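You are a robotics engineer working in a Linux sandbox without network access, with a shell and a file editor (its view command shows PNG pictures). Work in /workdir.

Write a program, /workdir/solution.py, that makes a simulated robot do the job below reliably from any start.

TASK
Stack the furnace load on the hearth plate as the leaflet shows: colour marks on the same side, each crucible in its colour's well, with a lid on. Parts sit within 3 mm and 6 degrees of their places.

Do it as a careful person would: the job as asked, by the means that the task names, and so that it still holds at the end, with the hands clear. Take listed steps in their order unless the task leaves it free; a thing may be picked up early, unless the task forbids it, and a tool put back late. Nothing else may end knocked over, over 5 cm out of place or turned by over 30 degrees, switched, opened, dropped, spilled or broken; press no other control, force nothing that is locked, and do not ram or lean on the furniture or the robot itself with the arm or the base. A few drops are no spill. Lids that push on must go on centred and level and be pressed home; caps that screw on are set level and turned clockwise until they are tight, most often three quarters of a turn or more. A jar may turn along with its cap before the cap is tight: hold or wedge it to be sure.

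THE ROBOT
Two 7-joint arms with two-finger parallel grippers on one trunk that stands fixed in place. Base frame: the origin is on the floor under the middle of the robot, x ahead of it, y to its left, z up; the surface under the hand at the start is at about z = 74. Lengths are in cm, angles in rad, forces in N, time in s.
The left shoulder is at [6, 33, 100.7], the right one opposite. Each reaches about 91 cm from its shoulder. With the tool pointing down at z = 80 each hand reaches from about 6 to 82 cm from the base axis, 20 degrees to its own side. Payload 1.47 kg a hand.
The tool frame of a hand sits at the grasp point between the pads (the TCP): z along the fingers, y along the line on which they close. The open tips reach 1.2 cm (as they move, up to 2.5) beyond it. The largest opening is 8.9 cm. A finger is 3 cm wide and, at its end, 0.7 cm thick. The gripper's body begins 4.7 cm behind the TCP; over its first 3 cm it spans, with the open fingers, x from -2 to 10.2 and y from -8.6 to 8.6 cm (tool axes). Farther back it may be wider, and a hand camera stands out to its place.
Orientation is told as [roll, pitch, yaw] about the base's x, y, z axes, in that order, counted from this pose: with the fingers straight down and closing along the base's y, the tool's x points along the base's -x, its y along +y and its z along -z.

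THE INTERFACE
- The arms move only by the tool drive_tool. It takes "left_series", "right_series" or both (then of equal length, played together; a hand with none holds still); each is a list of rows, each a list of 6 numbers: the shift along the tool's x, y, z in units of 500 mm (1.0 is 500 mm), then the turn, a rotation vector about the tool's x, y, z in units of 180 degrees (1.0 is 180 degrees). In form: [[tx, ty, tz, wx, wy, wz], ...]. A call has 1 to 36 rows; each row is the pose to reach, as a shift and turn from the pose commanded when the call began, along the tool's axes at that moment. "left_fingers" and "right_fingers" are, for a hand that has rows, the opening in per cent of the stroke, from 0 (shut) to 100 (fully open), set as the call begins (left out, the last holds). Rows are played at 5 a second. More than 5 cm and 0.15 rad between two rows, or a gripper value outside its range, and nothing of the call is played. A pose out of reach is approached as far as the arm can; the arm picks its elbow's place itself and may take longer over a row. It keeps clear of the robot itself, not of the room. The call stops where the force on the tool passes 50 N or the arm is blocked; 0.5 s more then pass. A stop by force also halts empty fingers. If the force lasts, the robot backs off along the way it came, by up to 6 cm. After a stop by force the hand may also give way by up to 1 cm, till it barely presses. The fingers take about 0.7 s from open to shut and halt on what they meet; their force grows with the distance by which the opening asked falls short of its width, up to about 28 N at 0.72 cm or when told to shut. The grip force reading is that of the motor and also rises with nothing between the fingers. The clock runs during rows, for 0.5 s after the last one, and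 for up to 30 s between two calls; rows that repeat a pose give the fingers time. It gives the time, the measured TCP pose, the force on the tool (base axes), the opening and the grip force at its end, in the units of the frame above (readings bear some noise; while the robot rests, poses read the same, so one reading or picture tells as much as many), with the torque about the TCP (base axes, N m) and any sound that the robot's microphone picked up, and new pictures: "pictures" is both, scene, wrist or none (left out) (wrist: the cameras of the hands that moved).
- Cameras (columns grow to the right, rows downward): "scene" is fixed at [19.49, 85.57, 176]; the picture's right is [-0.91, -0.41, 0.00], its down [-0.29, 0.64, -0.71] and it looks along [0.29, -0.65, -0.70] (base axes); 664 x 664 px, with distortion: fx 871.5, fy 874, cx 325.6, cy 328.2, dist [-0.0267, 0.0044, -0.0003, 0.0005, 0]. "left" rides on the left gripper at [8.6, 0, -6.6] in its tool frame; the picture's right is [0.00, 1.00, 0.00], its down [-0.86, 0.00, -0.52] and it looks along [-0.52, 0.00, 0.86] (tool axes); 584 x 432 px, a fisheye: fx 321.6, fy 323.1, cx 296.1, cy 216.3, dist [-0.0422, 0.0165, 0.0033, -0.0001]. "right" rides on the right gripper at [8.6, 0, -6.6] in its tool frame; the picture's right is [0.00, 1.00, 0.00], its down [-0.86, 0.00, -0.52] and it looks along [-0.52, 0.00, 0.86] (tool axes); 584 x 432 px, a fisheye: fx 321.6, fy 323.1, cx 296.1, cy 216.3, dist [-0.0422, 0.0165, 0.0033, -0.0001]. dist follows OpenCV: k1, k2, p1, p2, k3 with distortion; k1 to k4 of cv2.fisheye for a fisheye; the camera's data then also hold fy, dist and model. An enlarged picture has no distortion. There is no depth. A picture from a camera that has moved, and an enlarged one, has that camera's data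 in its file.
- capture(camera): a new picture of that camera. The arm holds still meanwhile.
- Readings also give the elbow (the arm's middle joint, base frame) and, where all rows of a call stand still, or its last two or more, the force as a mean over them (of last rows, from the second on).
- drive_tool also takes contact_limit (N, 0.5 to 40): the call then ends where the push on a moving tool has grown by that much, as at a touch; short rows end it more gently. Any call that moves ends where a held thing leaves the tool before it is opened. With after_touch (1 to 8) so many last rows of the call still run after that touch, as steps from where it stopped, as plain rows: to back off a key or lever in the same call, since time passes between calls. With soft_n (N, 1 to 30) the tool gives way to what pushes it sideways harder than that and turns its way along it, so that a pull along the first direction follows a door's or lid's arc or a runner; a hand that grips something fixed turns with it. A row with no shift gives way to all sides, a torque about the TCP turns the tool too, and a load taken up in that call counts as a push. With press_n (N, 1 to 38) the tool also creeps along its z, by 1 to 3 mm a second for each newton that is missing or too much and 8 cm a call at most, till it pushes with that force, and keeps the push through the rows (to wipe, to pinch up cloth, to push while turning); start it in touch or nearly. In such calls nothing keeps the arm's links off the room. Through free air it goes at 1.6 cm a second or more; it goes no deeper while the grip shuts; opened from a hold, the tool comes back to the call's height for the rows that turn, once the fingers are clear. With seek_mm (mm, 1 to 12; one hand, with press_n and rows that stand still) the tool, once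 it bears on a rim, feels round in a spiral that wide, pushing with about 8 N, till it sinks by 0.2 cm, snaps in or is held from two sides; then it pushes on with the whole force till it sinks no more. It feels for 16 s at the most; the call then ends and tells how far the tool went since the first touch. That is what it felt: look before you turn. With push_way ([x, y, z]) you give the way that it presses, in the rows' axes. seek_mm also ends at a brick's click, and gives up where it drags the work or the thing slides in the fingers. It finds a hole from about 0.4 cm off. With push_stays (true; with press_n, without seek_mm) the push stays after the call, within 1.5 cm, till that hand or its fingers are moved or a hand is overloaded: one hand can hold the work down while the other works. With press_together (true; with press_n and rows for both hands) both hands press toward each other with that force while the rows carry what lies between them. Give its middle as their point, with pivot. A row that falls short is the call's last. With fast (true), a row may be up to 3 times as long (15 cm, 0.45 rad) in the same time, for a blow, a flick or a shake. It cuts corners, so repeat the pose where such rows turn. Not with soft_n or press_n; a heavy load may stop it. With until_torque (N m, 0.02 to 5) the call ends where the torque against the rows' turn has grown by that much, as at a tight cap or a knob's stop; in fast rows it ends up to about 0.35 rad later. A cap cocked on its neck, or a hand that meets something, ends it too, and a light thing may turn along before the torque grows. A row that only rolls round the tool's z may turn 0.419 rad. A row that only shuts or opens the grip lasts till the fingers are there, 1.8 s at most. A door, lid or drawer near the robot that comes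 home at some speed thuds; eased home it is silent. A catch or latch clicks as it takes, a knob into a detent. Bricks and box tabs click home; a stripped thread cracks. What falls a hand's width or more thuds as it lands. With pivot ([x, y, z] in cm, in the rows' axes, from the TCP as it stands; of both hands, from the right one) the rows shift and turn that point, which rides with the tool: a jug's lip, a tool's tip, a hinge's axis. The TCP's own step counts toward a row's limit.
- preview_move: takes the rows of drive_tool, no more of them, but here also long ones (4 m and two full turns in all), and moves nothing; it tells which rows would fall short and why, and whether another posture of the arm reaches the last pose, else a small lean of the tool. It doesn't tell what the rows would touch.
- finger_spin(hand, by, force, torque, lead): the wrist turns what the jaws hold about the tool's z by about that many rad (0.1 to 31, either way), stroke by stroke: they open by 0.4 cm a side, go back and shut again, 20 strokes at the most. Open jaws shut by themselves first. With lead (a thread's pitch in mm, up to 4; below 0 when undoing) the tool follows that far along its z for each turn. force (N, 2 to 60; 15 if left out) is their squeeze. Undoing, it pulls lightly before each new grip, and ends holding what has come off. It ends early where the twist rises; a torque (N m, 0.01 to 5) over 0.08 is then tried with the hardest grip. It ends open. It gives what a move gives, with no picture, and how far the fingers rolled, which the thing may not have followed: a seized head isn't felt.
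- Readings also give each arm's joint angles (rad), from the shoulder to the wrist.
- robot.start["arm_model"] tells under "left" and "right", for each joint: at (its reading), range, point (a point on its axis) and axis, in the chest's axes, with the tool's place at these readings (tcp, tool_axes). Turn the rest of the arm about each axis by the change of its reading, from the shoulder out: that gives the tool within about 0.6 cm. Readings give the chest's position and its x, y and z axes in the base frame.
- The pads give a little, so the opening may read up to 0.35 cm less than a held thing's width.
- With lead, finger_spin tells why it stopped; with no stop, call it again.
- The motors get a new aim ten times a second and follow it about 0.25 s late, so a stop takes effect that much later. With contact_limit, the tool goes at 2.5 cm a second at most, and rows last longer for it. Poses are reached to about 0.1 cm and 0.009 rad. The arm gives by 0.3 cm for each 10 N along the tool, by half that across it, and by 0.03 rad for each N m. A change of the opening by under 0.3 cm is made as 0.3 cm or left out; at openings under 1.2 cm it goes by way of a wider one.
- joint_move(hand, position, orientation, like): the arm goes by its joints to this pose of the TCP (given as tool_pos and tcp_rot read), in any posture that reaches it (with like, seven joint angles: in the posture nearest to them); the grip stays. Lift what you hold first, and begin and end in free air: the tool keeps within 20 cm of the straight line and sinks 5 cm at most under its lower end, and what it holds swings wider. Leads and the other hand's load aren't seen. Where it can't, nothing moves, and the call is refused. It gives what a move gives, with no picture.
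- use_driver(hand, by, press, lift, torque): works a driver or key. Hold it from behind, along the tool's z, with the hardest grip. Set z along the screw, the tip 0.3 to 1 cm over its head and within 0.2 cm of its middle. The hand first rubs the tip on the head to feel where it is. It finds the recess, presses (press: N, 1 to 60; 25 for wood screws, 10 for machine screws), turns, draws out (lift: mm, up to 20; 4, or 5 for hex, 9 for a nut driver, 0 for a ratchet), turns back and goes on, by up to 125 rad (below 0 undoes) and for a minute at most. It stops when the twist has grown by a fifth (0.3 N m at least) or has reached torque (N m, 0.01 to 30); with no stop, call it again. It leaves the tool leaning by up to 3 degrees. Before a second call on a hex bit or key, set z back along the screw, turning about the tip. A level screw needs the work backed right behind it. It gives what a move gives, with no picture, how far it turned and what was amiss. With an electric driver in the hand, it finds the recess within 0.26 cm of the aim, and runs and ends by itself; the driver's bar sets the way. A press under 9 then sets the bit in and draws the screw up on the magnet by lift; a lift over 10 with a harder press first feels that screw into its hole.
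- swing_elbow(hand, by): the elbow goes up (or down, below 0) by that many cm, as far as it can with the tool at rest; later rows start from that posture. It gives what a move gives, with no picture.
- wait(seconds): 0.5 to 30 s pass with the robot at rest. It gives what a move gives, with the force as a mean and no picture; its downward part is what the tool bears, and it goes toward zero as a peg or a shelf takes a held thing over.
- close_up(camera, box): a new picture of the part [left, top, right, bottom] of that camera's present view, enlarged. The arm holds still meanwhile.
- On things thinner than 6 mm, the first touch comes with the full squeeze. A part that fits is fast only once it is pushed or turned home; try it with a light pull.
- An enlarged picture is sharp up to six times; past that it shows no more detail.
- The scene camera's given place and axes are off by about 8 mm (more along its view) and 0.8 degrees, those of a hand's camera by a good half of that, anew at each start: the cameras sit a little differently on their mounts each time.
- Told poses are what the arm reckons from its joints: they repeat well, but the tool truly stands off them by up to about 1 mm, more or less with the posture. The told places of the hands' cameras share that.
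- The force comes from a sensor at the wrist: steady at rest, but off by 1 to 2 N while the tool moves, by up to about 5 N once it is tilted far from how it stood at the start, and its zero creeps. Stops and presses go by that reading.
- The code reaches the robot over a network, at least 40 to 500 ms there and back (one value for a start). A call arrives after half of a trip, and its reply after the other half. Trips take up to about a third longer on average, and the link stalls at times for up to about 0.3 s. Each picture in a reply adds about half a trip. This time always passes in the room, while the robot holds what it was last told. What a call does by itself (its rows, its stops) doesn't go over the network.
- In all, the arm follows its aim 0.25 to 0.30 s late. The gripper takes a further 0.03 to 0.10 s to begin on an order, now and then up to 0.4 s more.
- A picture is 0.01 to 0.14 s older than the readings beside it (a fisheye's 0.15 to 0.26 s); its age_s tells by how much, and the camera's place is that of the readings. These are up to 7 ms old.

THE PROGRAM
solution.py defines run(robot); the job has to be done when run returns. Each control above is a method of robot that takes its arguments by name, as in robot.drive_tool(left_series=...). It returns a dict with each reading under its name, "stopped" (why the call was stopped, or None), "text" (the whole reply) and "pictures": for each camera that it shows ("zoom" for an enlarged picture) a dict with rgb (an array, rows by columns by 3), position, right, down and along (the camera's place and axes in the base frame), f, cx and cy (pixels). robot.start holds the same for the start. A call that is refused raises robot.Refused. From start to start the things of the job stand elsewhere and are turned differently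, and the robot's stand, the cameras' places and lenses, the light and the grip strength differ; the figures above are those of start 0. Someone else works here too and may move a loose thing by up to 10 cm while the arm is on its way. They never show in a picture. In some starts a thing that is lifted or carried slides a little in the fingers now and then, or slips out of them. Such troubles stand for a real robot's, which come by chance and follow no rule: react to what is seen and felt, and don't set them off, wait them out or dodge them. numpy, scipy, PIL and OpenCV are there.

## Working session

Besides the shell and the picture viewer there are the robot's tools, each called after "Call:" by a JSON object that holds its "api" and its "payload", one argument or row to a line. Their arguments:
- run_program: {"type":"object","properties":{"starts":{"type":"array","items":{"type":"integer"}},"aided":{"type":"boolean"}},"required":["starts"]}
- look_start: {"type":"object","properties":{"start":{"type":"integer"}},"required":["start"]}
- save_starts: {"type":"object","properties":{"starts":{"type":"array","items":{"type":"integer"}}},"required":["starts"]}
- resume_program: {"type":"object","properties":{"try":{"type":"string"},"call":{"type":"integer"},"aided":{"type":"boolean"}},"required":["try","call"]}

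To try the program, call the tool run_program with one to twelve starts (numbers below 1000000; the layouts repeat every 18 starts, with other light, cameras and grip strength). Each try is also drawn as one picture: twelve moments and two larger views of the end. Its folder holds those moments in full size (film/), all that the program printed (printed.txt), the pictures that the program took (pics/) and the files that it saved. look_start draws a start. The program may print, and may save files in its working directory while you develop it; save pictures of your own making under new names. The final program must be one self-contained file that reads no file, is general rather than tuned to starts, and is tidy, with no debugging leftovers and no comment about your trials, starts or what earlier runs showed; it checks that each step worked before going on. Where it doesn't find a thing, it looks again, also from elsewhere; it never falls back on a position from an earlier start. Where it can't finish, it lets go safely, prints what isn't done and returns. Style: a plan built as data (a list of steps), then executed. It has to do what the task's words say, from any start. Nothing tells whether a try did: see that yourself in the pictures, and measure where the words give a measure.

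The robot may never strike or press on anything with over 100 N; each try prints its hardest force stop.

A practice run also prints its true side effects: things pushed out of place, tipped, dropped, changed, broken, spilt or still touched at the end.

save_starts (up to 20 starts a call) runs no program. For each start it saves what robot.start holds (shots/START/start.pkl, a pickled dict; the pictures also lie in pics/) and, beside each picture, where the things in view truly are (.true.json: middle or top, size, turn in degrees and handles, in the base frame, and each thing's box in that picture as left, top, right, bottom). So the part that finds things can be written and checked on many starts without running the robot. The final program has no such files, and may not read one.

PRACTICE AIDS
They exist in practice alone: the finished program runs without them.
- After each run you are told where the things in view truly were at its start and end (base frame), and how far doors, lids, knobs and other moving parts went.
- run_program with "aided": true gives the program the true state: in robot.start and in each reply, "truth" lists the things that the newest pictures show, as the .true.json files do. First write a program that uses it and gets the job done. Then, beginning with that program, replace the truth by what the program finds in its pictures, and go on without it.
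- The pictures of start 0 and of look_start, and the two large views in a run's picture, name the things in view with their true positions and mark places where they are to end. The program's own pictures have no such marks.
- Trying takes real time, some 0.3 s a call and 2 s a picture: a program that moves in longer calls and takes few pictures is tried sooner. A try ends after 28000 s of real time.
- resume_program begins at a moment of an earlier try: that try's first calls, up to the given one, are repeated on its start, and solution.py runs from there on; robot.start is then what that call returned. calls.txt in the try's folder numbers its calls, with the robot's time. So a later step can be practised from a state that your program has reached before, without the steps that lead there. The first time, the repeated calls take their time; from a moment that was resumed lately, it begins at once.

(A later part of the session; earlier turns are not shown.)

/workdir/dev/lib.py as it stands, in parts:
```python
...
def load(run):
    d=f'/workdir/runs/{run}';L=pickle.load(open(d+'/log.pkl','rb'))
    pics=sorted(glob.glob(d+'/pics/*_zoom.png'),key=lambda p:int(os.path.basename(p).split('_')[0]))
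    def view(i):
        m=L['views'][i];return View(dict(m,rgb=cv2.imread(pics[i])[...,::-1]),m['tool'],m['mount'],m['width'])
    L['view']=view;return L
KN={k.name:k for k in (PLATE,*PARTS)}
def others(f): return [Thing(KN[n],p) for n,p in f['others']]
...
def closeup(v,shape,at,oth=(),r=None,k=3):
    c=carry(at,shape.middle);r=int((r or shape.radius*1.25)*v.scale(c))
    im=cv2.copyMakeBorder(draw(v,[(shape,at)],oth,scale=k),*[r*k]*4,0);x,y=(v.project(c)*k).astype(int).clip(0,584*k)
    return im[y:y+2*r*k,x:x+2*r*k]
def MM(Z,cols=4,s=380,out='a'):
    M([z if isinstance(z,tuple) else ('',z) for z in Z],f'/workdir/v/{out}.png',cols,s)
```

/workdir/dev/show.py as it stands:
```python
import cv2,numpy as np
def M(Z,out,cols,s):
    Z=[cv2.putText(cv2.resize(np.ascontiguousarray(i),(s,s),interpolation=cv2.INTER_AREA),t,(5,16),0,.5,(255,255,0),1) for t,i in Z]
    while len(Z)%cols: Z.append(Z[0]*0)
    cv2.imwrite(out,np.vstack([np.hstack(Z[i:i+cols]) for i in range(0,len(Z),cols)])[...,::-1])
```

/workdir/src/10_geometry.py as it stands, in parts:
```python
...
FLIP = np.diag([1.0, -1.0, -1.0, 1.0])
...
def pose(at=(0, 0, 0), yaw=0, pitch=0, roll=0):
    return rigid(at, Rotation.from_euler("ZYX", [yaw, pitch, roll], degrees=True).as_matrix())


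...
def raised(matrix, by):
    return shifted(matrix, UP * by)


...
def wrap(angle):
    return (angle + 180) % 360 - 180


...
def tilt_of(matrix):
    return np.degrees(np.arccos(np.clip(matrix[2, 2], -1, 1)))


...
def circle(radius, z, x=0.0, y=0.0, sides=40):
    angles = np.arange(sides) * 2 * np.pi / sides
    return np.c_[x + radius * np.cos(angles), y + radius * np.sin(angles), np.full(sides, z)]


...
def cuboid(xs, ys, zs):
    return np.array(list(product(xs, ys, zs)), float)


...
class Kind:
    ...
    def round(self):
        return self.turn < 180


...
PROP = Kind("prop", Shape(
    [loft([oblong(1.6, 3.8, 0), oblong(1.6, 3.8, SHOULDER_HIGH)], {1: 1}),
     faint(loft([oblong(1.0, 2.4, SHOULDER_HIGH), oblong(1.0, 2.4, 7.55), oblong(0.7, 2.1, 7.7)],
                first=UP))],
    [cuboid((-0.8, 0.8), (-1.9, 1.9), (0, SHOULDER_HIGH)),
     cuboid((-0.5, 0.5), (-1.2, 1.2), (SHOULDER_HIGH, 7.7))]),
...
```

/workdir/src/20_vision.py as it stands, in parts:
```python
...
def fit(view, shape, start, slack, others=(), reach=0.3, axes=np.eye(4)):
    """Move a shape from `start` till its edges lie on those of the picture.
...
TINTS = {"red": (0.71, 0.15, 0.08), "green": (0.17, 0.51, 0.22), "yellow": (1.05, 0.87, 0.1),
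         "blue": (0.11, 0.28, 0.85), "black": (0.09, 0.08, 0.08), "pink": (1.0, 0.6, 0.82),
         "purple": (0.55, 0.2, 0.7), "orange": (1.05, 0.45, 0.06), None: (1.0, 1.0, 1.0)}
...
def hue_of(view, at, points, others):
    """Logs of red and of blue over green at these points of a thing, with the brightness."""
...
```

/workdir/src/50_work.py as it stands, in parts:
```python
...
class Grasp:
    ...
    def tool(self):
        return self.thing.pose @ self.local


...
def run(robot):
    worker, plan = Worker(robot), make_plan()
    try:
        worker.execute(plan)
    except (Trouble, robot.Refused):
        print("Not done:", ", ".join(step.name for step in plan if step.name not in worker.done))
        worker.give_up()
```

```bash
cd /workdir; cat > dev/t35.py <<'E'
import sys; sys.path.insert(0,'/workdir/dev')
from lib import *
D=pickle.load(open('/workdir/v/D.pkl','rb'))
def w(d): return 'sits' if d['who'][0]=='sits' else next(x for x in d['who'] if x in('discover','refresh','pick'))
Ls={}
def V(d):
    if d['run'] not in Ls: Ls[d['run']]=load(d['run'])
    return Ls[d['run']]['view'](d['view'])
if __name__=='__main__':
    Z=[]
    for d in D:
        k=d['kind']
        if d['painted'] and (k=='lid' and w(d) in('refresh','pick') and d['pol']<.72 or k=='lid' and w(d)=='discover' and d['pol']>.7 and d['pol']<.9 or k=='crucible' and w(d)=='discover' and .4<d['pol']<.7 and d['col'] or k=='ring' and w(d)=='discover' and d['pol']<.7 or k=='crucible' and w(d)=='refresh' and d['pol']<.54):
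            Z.append((f"{d['run'][9:]} {w(d)[:4]} p{d['pol']:.2f} s{d['support']:.2f}",closeup(V(d),KN[k].shape,d['pose'],others(d),r=3)))
    print(len(Z));MM(Z,8,190)
E
python dev/t35.py
```

```text
33
```

View /workdir/v/a.png

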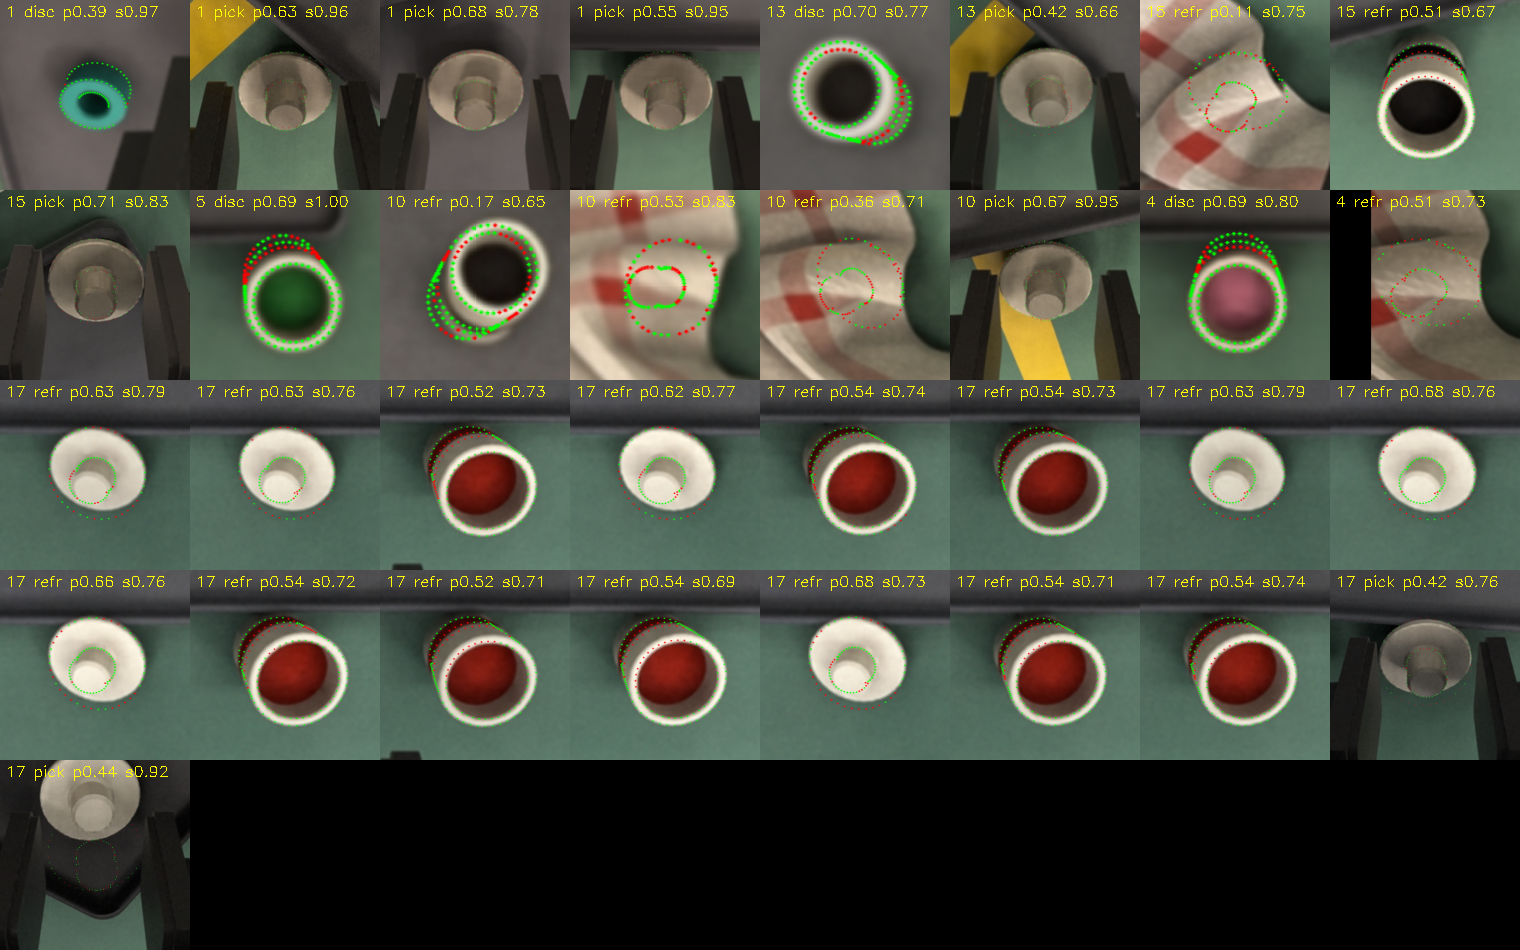

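```bash
cd /workdir; cat > dev/t36.py <<'E'
from t35 import *
import json,re
import matplotlib
E
cat > dev/t36.py <<'E'
from t35 import *
import json
T=[];F=[]
for d in D:
    if d['kind']=='prop' and w(d) in('discover','refresh') and d['support']>.7:
        s=int(d['run'].split('start')[1]);v=V(d);at=d['pose']
        tr=[]
        for p in glob.glob(f'/workdir/shots/{s}/pics/*.true.json'):
            j=json.load(open(p));j=j if isinstance(j,list) else j.get('things',j)
            tr+=[t['middle'][:2] for t in j if 'prop' in t.get('name','')]
        ok=min(norm(np.array(tr)-at[:2,3],axis=1))<1.2 if tr else None
        pts=cuboid((-.3,0,.3),(-.8,0,.8),(7.7,))
        h=hue_of(v,at,pts,others(d))
        if h is None: continue
        (T if ok else F).append((d['run'][9:],d['view'],at[:2,3].round(),round(d['support'],2),round(d['pol'],2),np.median(h,0).round(2),np.ptp(h,axis=0).round(2)))
A=np.array([np.r_[t[3],t[4],t[5],t[6]] for t in T]);print(len(T),A.min(0),A.max(0),sep='\n')
for f in F[::2]:print(*f)
E
cd dev; python t36.py; cat > t37.py <<'E'
from t35 import *
im=np.full((900,1500,3),255,np.uint8)
for d in D:
    if d['kind']=='crucible' and d['tint'] is not None and d['pol']>.5 and d['support']>.75:
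        t=d['tint'];v=None
        band=d['slant']*d['scale']*.95>5.5
        x=np.log(t[0]/t[1]);y=np.log(t[2]/t[1])
        c=tuple(int(min(255,230*a)) for a in TINTS[d['col']]) if d['col'] else (128,128,128)
        p=(int(230+x*190+750*(not band)),int(330-y*190))
        cv2.circle(im,p,2,c,-1)
        if d['col'] in('pink','purple','black',None): cv2.circle(im,(int(230+x*190+750*(not band)),int(880-t[0]*150)),2,c,-1)
cv2.imwrite('/workdir/v/a.png',im[...,::-1])
E
python t37.py
```

```text
Traceback (most recent call last):
  File "/workdir/dev/t36.py", line 10, in <module>
    tr+=[t['middle'][:2] for t in j if 'prop' in t.get('name','')]
         ~^^^^^^^^^^
KeyError: 'middle'
```

View /workdir/v/a.png

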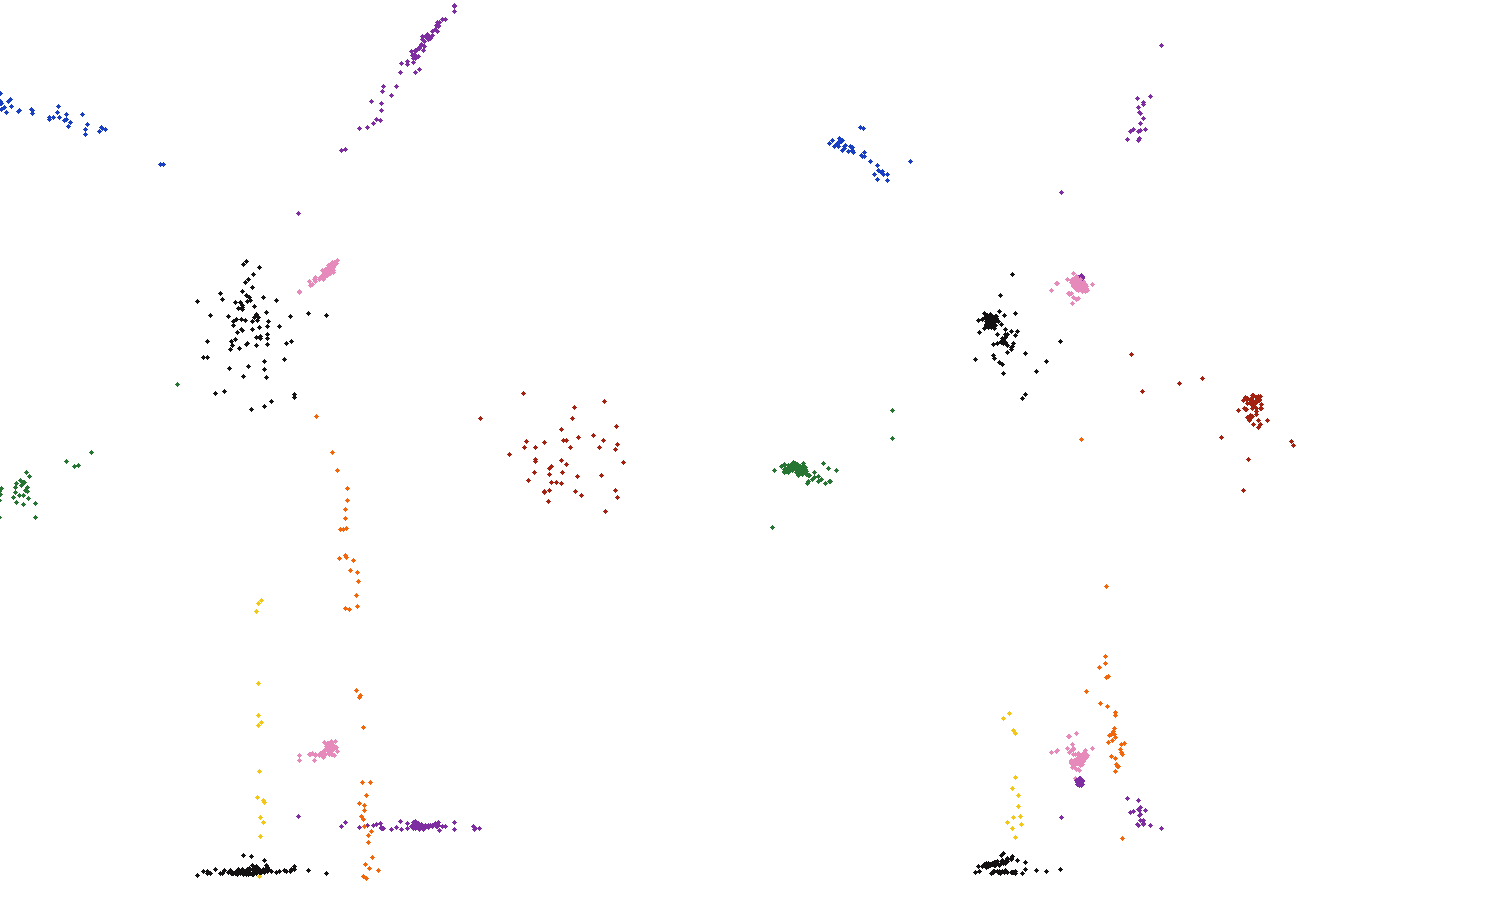

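```bash
cd /workdir/dev; cat > t38.py <<'E'
from t35 import *
X=[]
for d in D:
    if d['kind']=='crucible' and d['tint'] is not None and d['pol']>.5 and d['support']>.75:
        t=d['tint'];c=d['col'];band=d['slant']*d['scale']*.95>5.5
        if c=='purple' and np.log(t[2]/t[1])<.4: c='pink'
        X.append((c,band,t,d))
for c in TINTS:
    print(c,*[np.median([t for cc,b,t,_ in X if cc==c and b==B] or [[0]*3],axis=0).round(2) for B in(1,0)])
T={"red": (0.65, 0.12, 0.06), "green": (0.15, 0.45, 0.2), "yellow": (1.0, 0.85, 0.05),
         "blue": (0.08, 0.25, 0.8), "black": (0.08, 0.08, 0.08), "pink": (0.9, 0.55, 0.72),
         "purple": (0.4, 0.15, 0.6), "orange": (0.95, 0.48, 0.05), None: (1.0, 1.0, 1.0)}
def dist(t,ref):
    m=[]
    for haze in(0,.15):
        e=np.log((t+.1)/(np.add(ref,haze*np.subtract(1,ref))+.1));m.append(norm(e-.6*e.mean()))
    return min(m)
bad=0;M_=[]
for c,b,t,d in X:
    s={n:dist(t,r) for n,r in T.items()};o=sorted(s,key=s.get)
    M_.append(s[o[1]]-s[o[0]])
    if o[0]!=c or s[o[1]]-s[o[0]]<.17: print(c,b,t.round(2),o[:2],round(s[o[0]],2),round(s[o[1]],2),d['run'],d['view'],w(d),round(d['support'],2),round(d['slant'],2))
print(len(X),np.percentile(M_,[1,5,50]))
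print([ (d['col'],d['tint'].round(2).tolist(),round(d['pol'],2),round(d['support'],2)) for d in D if d['kind']=='crucible' and d['tint'] is not None and d['pol']<.5 and d['support']>.75])
E
python t38.py; python - <<'E'
import json,glob
print(str(json.load(open(glob.glob('/workdir/shots/4/pics/*.true.json')[0])))[:500])
E
```

```text
red [0.62 0.1  0.05] [0.57 0.14 0.09]
green [0.13 0.44 0.18] [0.15 0.4  0.19]
yellow [0.87 0.74 0.01] [0.94 0.78 0.07]
blue [0.08 0.22 0.71] [0.12 0.23 0.6 ]
black [0.06 0.05 0.05] [0.1  0.09 0.1 ]
pink [0.88 0.52 0.71] [0.78 0.46 0.59]
purple [0.36 0.13 0.59] [0.43 0.19 0.56]
orange [0.85 0.41 0.01] [0.9  0.45 0.05]
None [0. 0. 0.] [0. 0. 0.]
yellow False [0.94 0.79 0.1 ] ['yellow', 'orange'] 0.27 0.35 014_start1 13 discover 0.98 0.37
yellow True [0.86 0.72 0.06] ['yellow', 'orange'] 0.18 0.32 014_start1 39 refresh 0.99 0.41
yellow False [0.79 0.68 0.05] ['yellow', 'orange'] 0.2 0.34 015_start11 13 discover 0.97 0.39
green True [0.37 0.49 0.37] ['green', 'black'] 0.22 0.37 015_start11 14 refresh 0.97 0.24
yellow False [0.99 0.82 0.1 ] ['yellow', 'orange'] 0.25 0.35 015_start6 13 discover 0.97 0.12
yellow True [0.84 0.71 0.09] ['yellow', 'orange'] 0.28 0.35 015_start6 39 refresh 0.99 0.42
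yellow False [1.01 0.86 0.11] ['yellow', 'orange'] 0.26 0.39 015_start8 13 discover 0.97 0.41
orange True [0.79 0.43 0.1 ] ['orange', 'yellow'] 0.24 0.39 015_start8 45 refresh 0.96 0.32
yellow False [0.97 0.86 0.11] ['yellow', 'orange'] 0.26 0.4 015_start13 13 discover 0.9 0.52
yellow True [0.84 0.73 0.17] ['yellow', 'orange'] 0.11 0.26 015_start13 39 refresh 0.98 0.41
yellow True [0.88 0.74 0.18] ['yellow', 'orange'] 0.1 0.26 015_start13 41 discover 0.96 0.39
orange True [0.81 0.47 0.25] ['orange', 'red'] 0.26 0.34 015_start13 48 refresh 0.97 0.33
orange True [0.81 0.51 0.32] ['red', 'orange'] 0.38 0.4 015_start13 98 refresh 0.99 0.36
orange True [0.91 0.44 0.01] ['orange', 'yellow'] 0.24 0.41 015_start13 99 pick 0.94 0.58
yellow False [0.91 0.77 0.07] ['yellow', 'orange'] 0.17 0.34 015_start15 13 discover 0.96 0.35
yellow True [0.85 0.73 0.07] ['yellow', 'orange'] 0.23 0.34 015_start7 42 refresh 0.99 0.43
yellow True [0.86 0.72 0.06] ['yellow', 'orange'] 0.17 0.32 015_start5 45 refresh 0.99 0.41
yellow True [0.86 0.74 0.1 ] ['yellow', 'orange'] 0.26 0.37 015_start9 39 refresh 0.97 0.41
yellow True [0.86 0.74 0.09] ['yellow', 'orange'] 0.28 0.36 015_start9 39 refresh 0.98 0.4
pink False [0.63 0.37 0.49] ['pink', 'purple'] 0.22 0.39 015_start9 97 refresh 0.99 0.27
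pink False [0.63 0.37 0.48] ['pink', 'purple'] 0.23 0.39 015_start9 123 refresh 0.99 0.27
pink False [0.63 0.37 0.49] ['pink', 'purple'] 0.22 0.39 015_start9 141 refresh 0.99 0.27
orange False [0.8  0.47 0.26] ['orange', 'red'] 0.3 0.33 015_start14 11 discover 0.93 0.56
yellow False [0.96 0.8  0.08] ['yellow', 'orange'] 0.17 0.34 015_start14 13 discover 0.94 0.15
orange True [0.81 0.46 0.22] ['orange', 'red'] 0.2 0.34 015_start14 91 refresh 0.99 0.38
orange True [0.8  0.43 0.1 ] ['orange', 'yellow'] 0.25 0.4 015_start10 98 refresh 1.0 0.37
orange True [0.9  0.44 0.01] ['orange', 'yellow'] 0.23 0.4 015_start10 101 pick 0.98 0.58
orange True [0.82 0.42 0.1 ] ['orange', 'yellow'] 0.25 0.42 015_start4 95 refresh 1.0 0.38
yellow False [0.79 0.66 0.05] ['yellow', 'orange'] 0.21 0.31 015_start17 13 discover 0.96 0.27
yellow False [0.81 0.68 0.05] ['yellow', 'orange'] 0.18 0.32 015_start17 83 refresh 0.92 0.27
yellow True [0.83 0.72 0.06] ['yellow', 'orange'] 0.2 0.34 015_start17 105 refresh 0.99 0.39
1065 [0.133 0.183 0.409]
[('black', [0.03999999910593033, 0.03999999910593033, 0.05999999865889549], 0.44, np.float64(0.97)), ('red', [0.6100000143051147, 0.09000000357627869, 0.03999999910593033], 0.49, np.float64(0.99)), ('black', [0.03999999910593033, 0.03999999910593033, 0.05000000074505806], 0.47, np.float64(0.99)), ('green', [0.10000000149011612, 0.4399999976158142, 0.14000000059604645], 0.5, np.float64(0.95)), (None, [0.8700000047683716, 0.8500000238418579, 0.8299999833106995], 0.23, np.float64(0.77)), (None, [1.0499999523162842, 1.0499999523162842, 1.059999942779541], 0.31, np.float64(0.75)), ('green', [0.09000000357627869, 0.4300000071525574, 0.12999999523162842], 0.41, np.float64(0.95)), ('pink', [0.9100000262260437, 0.5199999809265137, 0.7400000095367432], 0.41, np.float64(0.95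)), ('red', [0.6100000143051147, 0.07999999821186066, 0.03999999910593033], 0.47, np.float64(0.99))]
{'time_s': 0.0, 'things': [{'name': 'hearth plate', 'centre': [59.3, -4.4, 75.5], 'size': [28.0, 10.0, 2.6], 'yaw': -89.0, 'tilt': 0, 'foot_top_z': [74.2, 76.8], 'box': [263, 311, 403, 442]}, {'name': 'kiln shelf', 'centre': [71.5, -3.0, 75.1], 'size': [27.0, 5.4, 1.1], 'yaw': -90.0, 'tilt': 0, 'foot_top_z': [74.6, 75.7], 'box': [346, 298, 457, 405]}, {'name': 'kiln prop', 'centre': [71.6, 30.7, 78.4], 'size': [1.6, 3.8, 7.7], 'yaw': -94.0, 'tilt': 0, 'foot_top_z': [74.6, 82.3], 'box': [303, 213
```

```bash
cd /workdir/dev; cat > t38.py <<'E'
from t35 import *
import colorsys
X=[]
for d in D:
    if d['kind']=='crucible' and d['tint'] is not None and d['pol']>.4 and d['support']>.75:
        t=d['tint'];c=d['col']
        if c=='purple' and np.log(t[2]/t[1])<.4: c='pink'
        X.append((c,360*colorsys.rgb_to_hsv(*t)[0],np.ptp(t),t.max()))
for c in TINTS:
    A=np.array([x[1:] for x in X if x[0]==c])
    if len(A):
        if c=='red':A[:,0]=wrap(A[:,0])
        print(c,*[np.percentile(A[:,i],[0,2,50,98,100]).round(2) for i in range(3)])
print([np.ptp(d['tint']).round(2) for d in D if d['kind']=='crucible' and d['tint'] is not None and d['pol']<.4])
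E
python t38.py; sed -i "s/t\['middle'\]/t['centre']/" t36.py; python t36.py
```

```text
red [ 2.9   3.7   5.63  8.62 10.15] [0.37 0.42 0.51 0.6  0.61] [0.51 0.53 0.59 0.66 0.73]
green [110.95 119.72 129.01 132.61 132.99] [0.12 0.22 0.25 0.34 0.35] [0.36 0.37 0.41 0.49 0.51]
yellow [47.59 47.83 50.23 51.65 51.96] [0.67 0.69 0.85 0.91 0.92] [0.79 0.79 0.88 0.99 1.01]
blue [224.6  225.04 226.04 229.22 229.47] [0.43 0.45 0.54 0.68 0.7 ] [0.55 0.55 0.66 0.76 0.79]
black [  1.82   6.08 259.5  356.18 359.88] [0.   0.   0.01 0.05 0.06] [0.04 0.04 0.07 0.16 0.17]
pink [324.32 325.03 333.02 341.53 345.67] [0.24 0.26 0.32 0.38 0.39] [0.63 0.64 0.79 0.92 0.98]
purple [267.66 268.53 270.59 284.75 285.76] [0.25 0.31 0.44 0.51 0.51] [0.49 0.49 0.58 0.63 0.68]
orange [23.03 23.99 28.05 29.22 31.77] [0.48 0.59 0.83 0.91 0.92] [0.74 0.77 0.85 0.99 1.01]
[np.float32(0.12), np.float32(0.04), np.float32(0.0), np.float32(0.03), np.float32(0.05), np.float32(0.01), np.float32(0.01), np.float32(0.01), np.float32(0.05), np.float32(0.02), np.float32(0.04), np.float32(0.03), np.float32(0.0), np.float32(0.01), np.float32(0.03), np.float32(0.06), np.float32(0.03), np.float32(0.0), np.float32(0.09), np.float32(0.04), np.float32(0.03), np.float32(0.0), np.float32(0.01), np.float32(0.0), np.float32(0.01)]
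61
[ 0.93  0.35 -0.   -0.33  3.94  0.01  0.01  0.01]
[ 1.    0.95  0.25 -0.18  5.54  0.07  0.09  0.62]
8 11 [58.  3.] 0.71 0.41 [ 0.23 -0.45  5.22] [0.01 0.02 0.05]
15 13 [ 82. -28.] 0.74 0.75 [ 0.   -0.06  5.5 ] [0.01 0.01 0.06]
7 13 [ 61. -27.] 0.82 0.49 [ 0.06 -0.03  4.25] [0.02 0.03 0.15]
5 13 [ 61. -29.] 0.72 0.31 [ 0.09 -0.07  4.1 ] [0.02 0.05 0.09]
9 13 [ 70. -29.] 0.71 0.54 [-0.23 -0.22  4.89] [0.02 0.02 0.07]
14 13 [ 59. -31.] 0.72 0.57 [-0.22 -0.2   4.89] [0.03 0.03 0.26]
14 13 [ 62. -32.] 0.73 0.59 [-0.23 -0.19  4.94] [0.04 0.02 0.2 ]
4 12 [58. 31.] 0.7 0.06 [ 0.05 -0.13  4.35] [1.08 1.06 1.44]
17 22 [58. 29.] 0.8 0.87 [ 0.18 -1.45  5.13] [0.01 0.31 0.08]
17 30 [58. 29.] 0.8 0.86 [ 0.18 -1.39  5.24] [0.01 0.3  0.08]
17 38 [58. 29.] 0.79 0.72 [ 0.18 -1.4   5.24] [0.02 0.15 0.05]
17 42 [58. 29.] 0.79 0.73 [ 0.18 -1.4   5.26] [0.01 0.17 0.04]
17 50 [58. 29.] 0.74 0.67 [ 0.18 -1.4   5.22] [0.01 0.16 0.05]
17 54 [59. 34.] 0.72 0.5 [-0.26 -0.13  4.7 ] [0.33 0.07 0.79]
17 62 [58. 29.] 0.77 0.71 [ 0.18 -1.37  5.23] [0.02 0.15 0.05]
17 70 [58. 29.] 0.79 0.71 [ 0.19 -1.41  5.18] [0.01 0.17 0.04]
17 78 [57. 29.] 0.73 0.7 [ 0.18 -1.41  5.2 ] [0.01 0.16 0.05]
17 83 [ 61. -31.] 0.73 0.41 [ 0.03 -0.08  5.36] [0.06 0.08 1.61]
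```

```bash
cd /workdir/dev; cat > t39.py <<'E'
from lib import *
L=load('015_start5');Z=[]
for vi in(16,17,19,23):
    v=L['view'](vi);f=next(f for f in L['fits'] if f['view']==vi and f['who'][0]=='sight_load')
    g0=next(f for f in L['fits'] if f['view']==(16 if vi<22 else 22) and f['who'][0]=='sight_load');g0=inv(L['views'][g0['view']]['tool'])@g0['start']
    for sunk in(0,.2,.4,.6):
        st=v.tool@pose((0,0,sunk))@g0
        r=fit(v,PROP.shape,st,(.04,.04,.3,.5,.5,.5),axes=f['axes'])
        r2=fit(v,PROP.shape,st,(.04,.04,.3,.5,3,.5),axes=f['axes'])
        print(vi,sunk,*[((inv(v.tool)@x.pose)[:3,3].round(2),round(tilt_of(inv(v.tool@FLIP)@x.pose),1),round(x.support,2)) for x in(r,r2)])
        if sunk==.4: Z+=[closeup(v,PROP.shape,r.pose,r=3.5),closeup(v,PROP.shape,f['pose'],r=3.5)]
MM(Z)
E
python t39.py
```

```text
16 0 (array([-0.07, -0.02,  6.87]), np.float64(0.1), np.float64(0.83)) (array([ 0.07, -0.02,  7.01]), np.float64(2.1), np.float64(0.92))
16 0.2 (array([-0.09, -0.03,  7.31]), np.float64(0.0), np.float64(0.97)) (array([-0.09, -0.03,  7.3 ]), np.float64(0.1), np.float64(0.97))
16 0.4 (array([-0.09, -0.03,  7.31]), np.float64(0.0), np.float64(0.97)) (array([-0.09, -0.03,  7.31]), np.float64(0.1), np.float64(0.97))
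16 0.6 (array([-0.09, -0.03,  7.32]), np.float64(0.0), np.float64(0.98)) (array([-0.09, -0.03,  7.31]), np.float64(0.0), np.float64(0.98))
17 0 (array([-0.03, -0.02,  7.17]), np.float64(0.5), np.float64(0.92)) (array([ 0.05, -0.02,  7.07]), np.float64(1.8), np.float64(0.92))
17 0.2 (array([-0.09, -0.04,  7.3 ]), np.float64(0.1), np.float64(0.95)) (array([-0.09, -0.04,  7.29]), np.float64(0.1), np.float64(0.95))
17 0.4 (array([-0.09, -0.04,  7.31]), np.float64(0.1), np.float64(0.96)) (array([-0.09, -0.04,  7.31]), np.float64(0.1), np.float64(0.95))
17 0.6 (array([-0.1 , -0.04,  7.32]), np.float64(0.1), np.float64(0.96)) (array([-0.1 , -0.04,  7.32]), np.float64(0.1), np.float64(0.96))
19 0 (array([-0.02, -0.  ,  7.21]), np.float64(0.4), np.float64(0.89)) (array([0.12, 0.  , 7.  ]), np.float64(2.7), np.float64(0.92))
19 0.2 (array([-0.05, -0.01,  7.27]), np.float64(0.3), np.float64(0.98)) (array([-0.05, -0.01,  7.27]), np.float64(0.3), np.float64(0.98))
19 0.4 (array([-0.05, -0.01,  7.28]), np.float64(0.3), np.float64(0.97)) (array([-0.05, -0.01,  7.29]), np.float64(0.4), np.float64(0.97))
19 0.6 (array([-0.06, -0.01,  7.3 ]), np.float64(0.4), np.float64(0.96)) (array([-0.06, -0.01,  7.31]), np.float64(0.4), np.float64(0.97))
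23 0 (array([-0.04, -0.03,  6.87]), np.float64(0.4), np.float64(0.93)) (array([-0.05, -0.03,  6.85]), np.float64(0.6), np.float64(0.94))
23 0.2 (array([-0.04, -0.03,  6.87]), np.float64(0.4), np.float64(0.93)) (array([-0.05, -0.03,  6.85]), np.float64(0.6), np.float64(0.95))
23 0.4 (array([ 0.  , -0.02,  7.35]), np.float64(0.2), np.float64(0.78)) (array([ 0.26, -0.02,  7.38]), np.float64(3.6), np.float64(0.76))
23 0.6 (array([ 0.08, -0.01,  7.63]), np.float64(0.4), np.float64(0.8)) (array([ 0.2 , -0.01,  7.48]), np.float64(2.5), np.float64(0.81))
```

View /workdir/v/a.png

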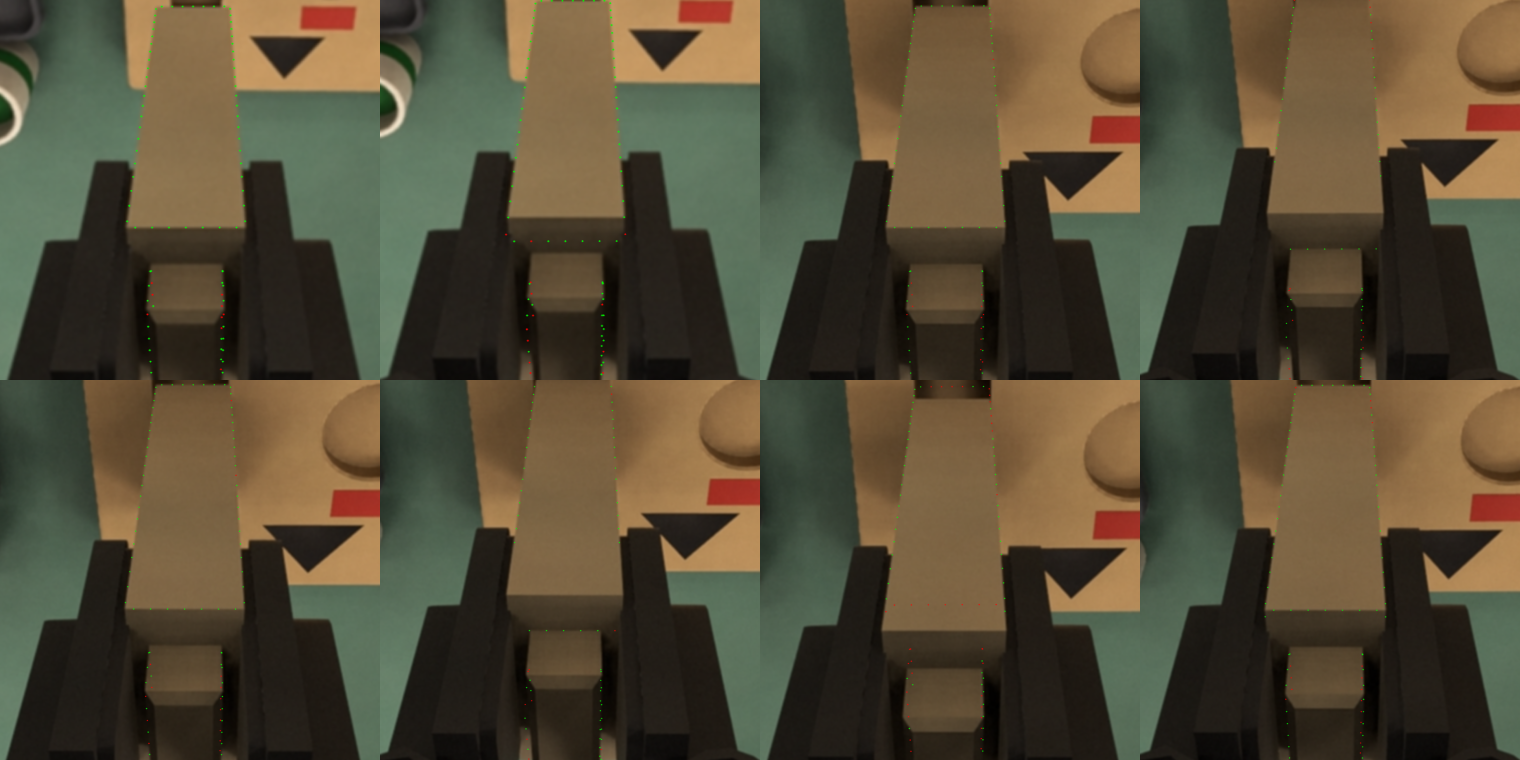

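```bash
cd /workdir/dev; cat > t40.py <<'E'
from lib import *
from multiprocessing import Pool
def job(run):
    L=load(run);out=[];seen=set()
    for f in L['fits']:
        if f['who'][0]=='sight_load' and f['view'] not in seen:
            seen.add(f['view']);v=L['view'](f['view']);k=KN[f['kind']]
            R=[fit(v,k.shape,raised(f['start'],-s),(.04,.04,.2,.5,.7,.5),axes=f['axes']) for s in(0,.35,.7,1.05)]
            out.append((run[9:],f['view'],k.name,round(f['support'],2),[(round(float(f['start'][2,3]-r.pose[2,3]),2),round(float(r.support),2)) for r in R]))
    return out
if __name__=='__main__':
    runs=['014_start1','012_start12']+[os.path.basename(p) for p in glob.glob('/workdir/runs/015_*')]
    D=sum(Pool(2).map(job,runs),[]);print(len(D))
    for k in KN:
        A=[(d[4][0][1],max([s for z,s in d[4] if abs(z-d[4][0][0])>.15],default=0)) for d in D if d[2]==k]
        if A:A=np.array(A);print(k,np.percentile(A[:,0],[0,5,50]),np.percentile(A[:,1]-A[:,0],[50,90,97,100]))
    for d in D:
        z0,s0=d[4][0]
        if abs(z0)>.17 or s0<.78 or any(abs(z-z0)>.15 and s>s0-.0 for z,s in d[4]): print(*d)
E
python t40.py; cd ..; grep -h SHORT runs/015_*/out.txt | tr -d '[]' | awk '{z=$NF; if (z>0.2||z<-0.12) print}'
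```

```text
562
shelf [0.79  0.83  0.875] [-0.455 -0.267 -0.225 -0.12 ]
prop [0.85 0.93 0.97] [-0.17  -0.07  -0.035  0.13 ]
crucible [0.38 0.89 0.97] [-0.52  -0.419 -0.39   0.6  ]
lid [0.71 0.87 0.97] [-0.25  -0.135 -0.058  0.08 ]
ring [0.78 0.85 0.93] [-0.42  -0.277 -0.234 -0.21 ]
12 41 ring 0.89 [(-0.25, 0.95), (0.5, 0.5), (0.55, 0.53), (1.15, 0.37)]
12 63 crucible 0.36 [(-0.1, 0.38), (0.71, 0.98), (0.71, 0.98), (0.72, 0.98)]
11 21 prop 0.99 [(0.2, 0.99), (0.23, 0.98), (0.6, 0.85), (0.72, 0.83)]
11 73 shelf 0.88 [(0.35, 0.88), (0.36, 0.87), (0.36, 0.86), (0.36, 0.86)]
15 37 crucible 0.98 [(-0.3, 0.98), (0.66, 0.47), (0.68, 0.38), (1.04, 0.42)]
15 113 lid 0.71 [(-0.08, 0.71), (0.07, 0.79), (0.26, 0.67), (1.34, 0.72)]
5 16 prop 0.92 [(0.04, 0.85), (0.38, 0.97), (0.4, 0.98), (0.86, 0.85)]
5 62 lid 0.94 [(0.32, 0.94), (0.33, 0.92), (0.34, 0.92), (1.0, 0.66)]
9 61 lid 0.86 [(0.39, 0.9), (0.41, 0.9), (0.43, 0.83), (0.97, 0.47)]
9 62 lid 0.97 [(0.27, 0.92), (0.29, 0.92), (0.3, 0.92), (1.26, 0.63)]
9 73 shelf 0.85 [(0.55, 0.84), (0.55, 0.84), (0.56, 0.84), (0.75, 0.58)]
10 16 prop 0.99 [(0.19, 0.99), (0.2, 0.99), (0.21, 0.99), (0.86, 0.81)]
10 81 shelf 0.8 [(0.64, 0.79), (0.65, 0.79), (0.65, 0.8), (0.65, 0.81)]
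10 117 lid 0.74 [(0.04, 0.77), (0.06, 0.78), (0.73, 0.75), (1.16, 0.56)]
4 112 lid 0.94 [(0.26, 0.94), (0.28, 0.94), (0.76, 0.65), (1.28, 0.67)]
 789.6   SHORT lid of the purple crucible  0.   -0.09  0.23
 877.5   SHORT lid of the orange crucible  0.11 -0.    0.21
 655.0   SHORT lid of the black crucible  0.03  0.03 -0.14
 453.9   SHORT lid of the blue crucible  0.02  0.04 -0.13
 730.3   SHORT lid of the black crucible  0.    0.02 -0.13
 687.3   SHORT lid of the pink crucible -0.01  0.   -0.17
 417.7   SHORT lid of the green crucible  0.03  0.06 -0.13
```

```bash
cd /workdir; ctx(){ grep -n -B$3 -A$4 -m1 "$2" runs/015_start$1/out.txt | cut -d' ' -f2- | cut -c1-250; echo "-------"; }; ctx 10 'slipped' 4 4; ctx 4 'not between' 4 4;  ctx 7 'not between' 4 3; ctx 8 'not between' 4 3; ctx 13 'not between' 4 3; ctx 15 'not between' 8 4; grep -h 'confirm\|SITS.*\(False\|None\)' runs/015_*/out.txt | cut -c1-150; grep -c press_n runs/015_*/out.txt | tr '\n' ' '
```

```text
140.0   c63 left {'contact_limit': 4} [71.96, 31.74, 81.45] w 2.66 F [-0.3, -0.2, 0.1]  
141.4   c64 left {'left_fingers': 0.0} [71.95, 31.74, 81.44] w 1.59 F [-0.4, -0.1, 0.1]  
143.0   c65 left {} [71.94, 31.69, 91.05] w 0.0 F [-0.3, 0.0, -0.5] stopped in row 4 (left hand): the held thing left the tool; the commanded pose is now the measured one 
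145.2   v21 refresh gone new prop(72.5,31.5,t0) lid(55.3,50.6,t9)
145.2 !! put the part slipped out of the fingers
145.2 == STEP second prop
145.2   grasp left [72.48 31.48 74.58|69.9 0.0 -0.0] tool [-20.  -0.  -0.] w 1.6 cost 1.8
161.7   c71 left {'contact_limit': 4} [72.41, 31.42, 82.0] w 2.63 F [-0.1, 0.1, -0.2]  
161.7     v23 measure prop [72.49 31.45 74.60|70.1 0.0 -0.0] d [0.01 0.02 0.04] tool [ 0.09 -0.08  7.4 ] s0.95 sh1.00
-------
554.3   grasp right [59.38 -30.75 74.56|-1.4 -0.0 -0.0] tool [-1. -0. -0.] w 2.7 cost 1.8
569.5   c294 right {'contact_limit': 4} [59.39, -30.71, 79.39] w 3.78 F [0.8, 0.1, -0.4]  
569.5     v88 measure crucible [59.55 -30.80 74.56|-1.3 -0.0 0.0] d [ 0.08 -0.04 -0.04] tool [0.15 0.09 4.83] s0.21 sh1.00
569.5     v88 measure crucible [59.15 -30.81 74.13|-1.1 0.0 0.0] d [ 0.03 -0.05 -0.07] tool [-0.25  0.12  5.26] s0.15 sh1.00
569.5 !! put the part is not between the fingers
569.5 == STEP purple crucible
569.5   grasp right [59.33 -30.76 74.45|-1.1 -0.0 -0.0] tool [29. -0. -0.] w 2.7 cost 3.9
574.5   v89 refresh gone purple(59.3,-30.8,t0) new purple(60.3,-25.6,t0)
574.5   grasp right [60.32 -25.65 74.44|0.4 -0.0 0.0] tool [ 0. -0.  0.] w 2.7 cost 1.5
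-------
168.7   grasp left [70.03 36.87 74.56|0.1 -0.0 0.0] tool [ 0. -0.  0.] w 2.0 cost 2.9
184.3   c78 left {'contact_limit': 4} [69.96, 36.95, 77.97] w 3.13 F [-0.3, 0.2, 0.3]  
184.3     v25 measure ring [69.91 36.79 74.57|-0.1 -0.0 0.0] d [-0.09 -0.1   0.02] tool [-0.07  0.18  3.4 ] s0.51 sh1.00
184.3     v25 measure ring [69.60 36.72 74.15|-0.3 -0.0 0.0] d [-0.03 -0.12  0.  ] tool [-0.38  0.25  3.82] s0.40 sh1.00
184.3 !! put the part is not between the fingers
184.3 == STEP firing ring
184.3   grasp left [69.99 36.88 74.55|-0.4 -0.0 0.0] tool [30. -0.  0.] w 2.0 cost 5.0
188.8   v26 refresh gone ring(70.0,36.9,t0) new ring(75.0,34.8,t0)
-------
666.1   grasp right [70.89 -35.68 74.60|-0.0 0.0 0.0] tool [-0.  0.  0.] w 1.2 cost 2.4
682.8   c359 right {'contact_limit': 4} [70.87, -35.63, 78.82] w 2.89 F [-0.1, 0.1, 0.1]  
682.8     v108 measure lid [70.95 -35.74 74.58|-0.2 -0.0 0.0] d [ 0.07 -0.09 -0.01] tool [0.09 0.1  4.24] s0.38 sh0.95
682.8     v108 measure lid [70.52 -35.83 74.20|-0.2 0.0 0.0] d [ 0.01 -0.17  0.01] tool [-0.34  0.19  4.63] s0.30 sh0.95
682.8 !! put the part is not between the fingers
682.8 == STEP lid of the purple crucible
682.8   grasp right [59.19 -43.42 74.56|-0.3 -0.0 0.0] tool [-15.  -0.   0.] w 1.2 cost 2.6
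688.5   v109 refresh gone new lid(62.8,-29.7,t0)
-------
254.0   grasp right [68.48 -47.14 74.57|-0.1 0.0 0.0] tool [-15.   0.   0.] w 2.7 cost 3.0
271.1   c135 right {'contact_limit': 4} [68.39, -47.0, 79.55] w 3.85 F [0.5, -0.4, 0.3]  
271.1     v40 measure crucible [68.21 -47.30 74.59|2.4 -0.0 0.0] d [-0.1  -0.24  0.05] tool [-0.11  0.34  4.96] s0.09 sh1.00
271.1     v40 measure crucible [67.86 -46.99 74.20|2.4 0.0 0.0] d [-0.12  0.02  0.05] tool [-0.51  0.12  5.35] s0.12 sh1.00
271.1 !! put the part is not between the fingers
271.1 == STEP yellow crucible
271.1   grasp right [68.45 -47.08 74.71|2.5 -0.0 -0.0] tool [-42.  -0.  -0.] w 2.7 cost 5.1
276.3   v41 refresh gone yellow(68.4,-47.1,t0) lid(74.7,-40.6,t0) new yellow(74.4,-44.4,t0) lid(74.6,-40.7,t0)
-------
780.0 !! set aside
789.9   c384 left {'contact_limit': 4} [44.37, -8.39, 78.65] w 1.16 F [-1.1, -0.8, 0.0]  
792.1   c385 left {'contact_limit': 4} [44.43, -8.51, 77.74] w 1.16 F [-1.0, -0.6, 0.6] TOUCH 
793.7   c386 left {'left_fingers': 22.02247191011236} [44.46, -8.38, 77.75] w 1.96 F [-1.2, -0.8, 0.2]  
795.0   grasp right [44.24 -8.24 74.22|-25.1 0.2 -0.0] tool [65.  0.  0.] w 1.2 cost 1.6
812.2   c392 right {'contact_limit': 4} [44.0, -8.3, 78.38] w 2.84 F [0.7, 0.1, -0.7]  
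812.2     v115 measure lid [44.11 -7.85 74.57|-25.3 -0.0 -0.0] d [-0.15  0.09  0.  ] tool [ 0.46 -0.08  3.81] s0.17 sh0.91
812.2     v115 measure lid [43.93 -8.19 74.17|-25.3 0.0 -0.0] d [-0.2   0.08  0.  ] tool [ 0.08 -0.1   4.21] s0.16 sh0.93
812.2 !! put the part is not between the fingers
812.2 == STEP lid of the orange crucible
812.2   grasp right [44.13 -8.27 74.17|-25.3 0.0 0.0] tool [95. -0. -0.] w 1.2 cost 3.9
817.9   v116 refresh gone lid(44.1,-8.3,t0) new lid(43.6,-17.3,t0)
817.9   grasp right [43.62 -17.28 74.17|0.1 0.0 0.0] tool [45. -0.  0.] w 1.2 cost 1.5
-------
 464.8   SITS lid of the red crucible False [0.31 -0.03 -0.01|15.0 -1.4 0.7] s1.00 sh1.00
 464.8 !! confirm lid of the red crucible
runs/015_start10/out.txt:1 runs/015_start11/out.txt:3 runs/015_start13/out.txt:2 runs/015_start14/out.txt:1 runs/015_start15/out.txt:1 runs/015_start17/out.txt:1 runs/015_start4/out.txt:2 runs/015_start5/out.txt:5 runs/015_start6/out.txt:1 runs/015_start7/out.txt:2 runs/015_start8/out.txt:0 runs/015_start9/out.txt:1 
```

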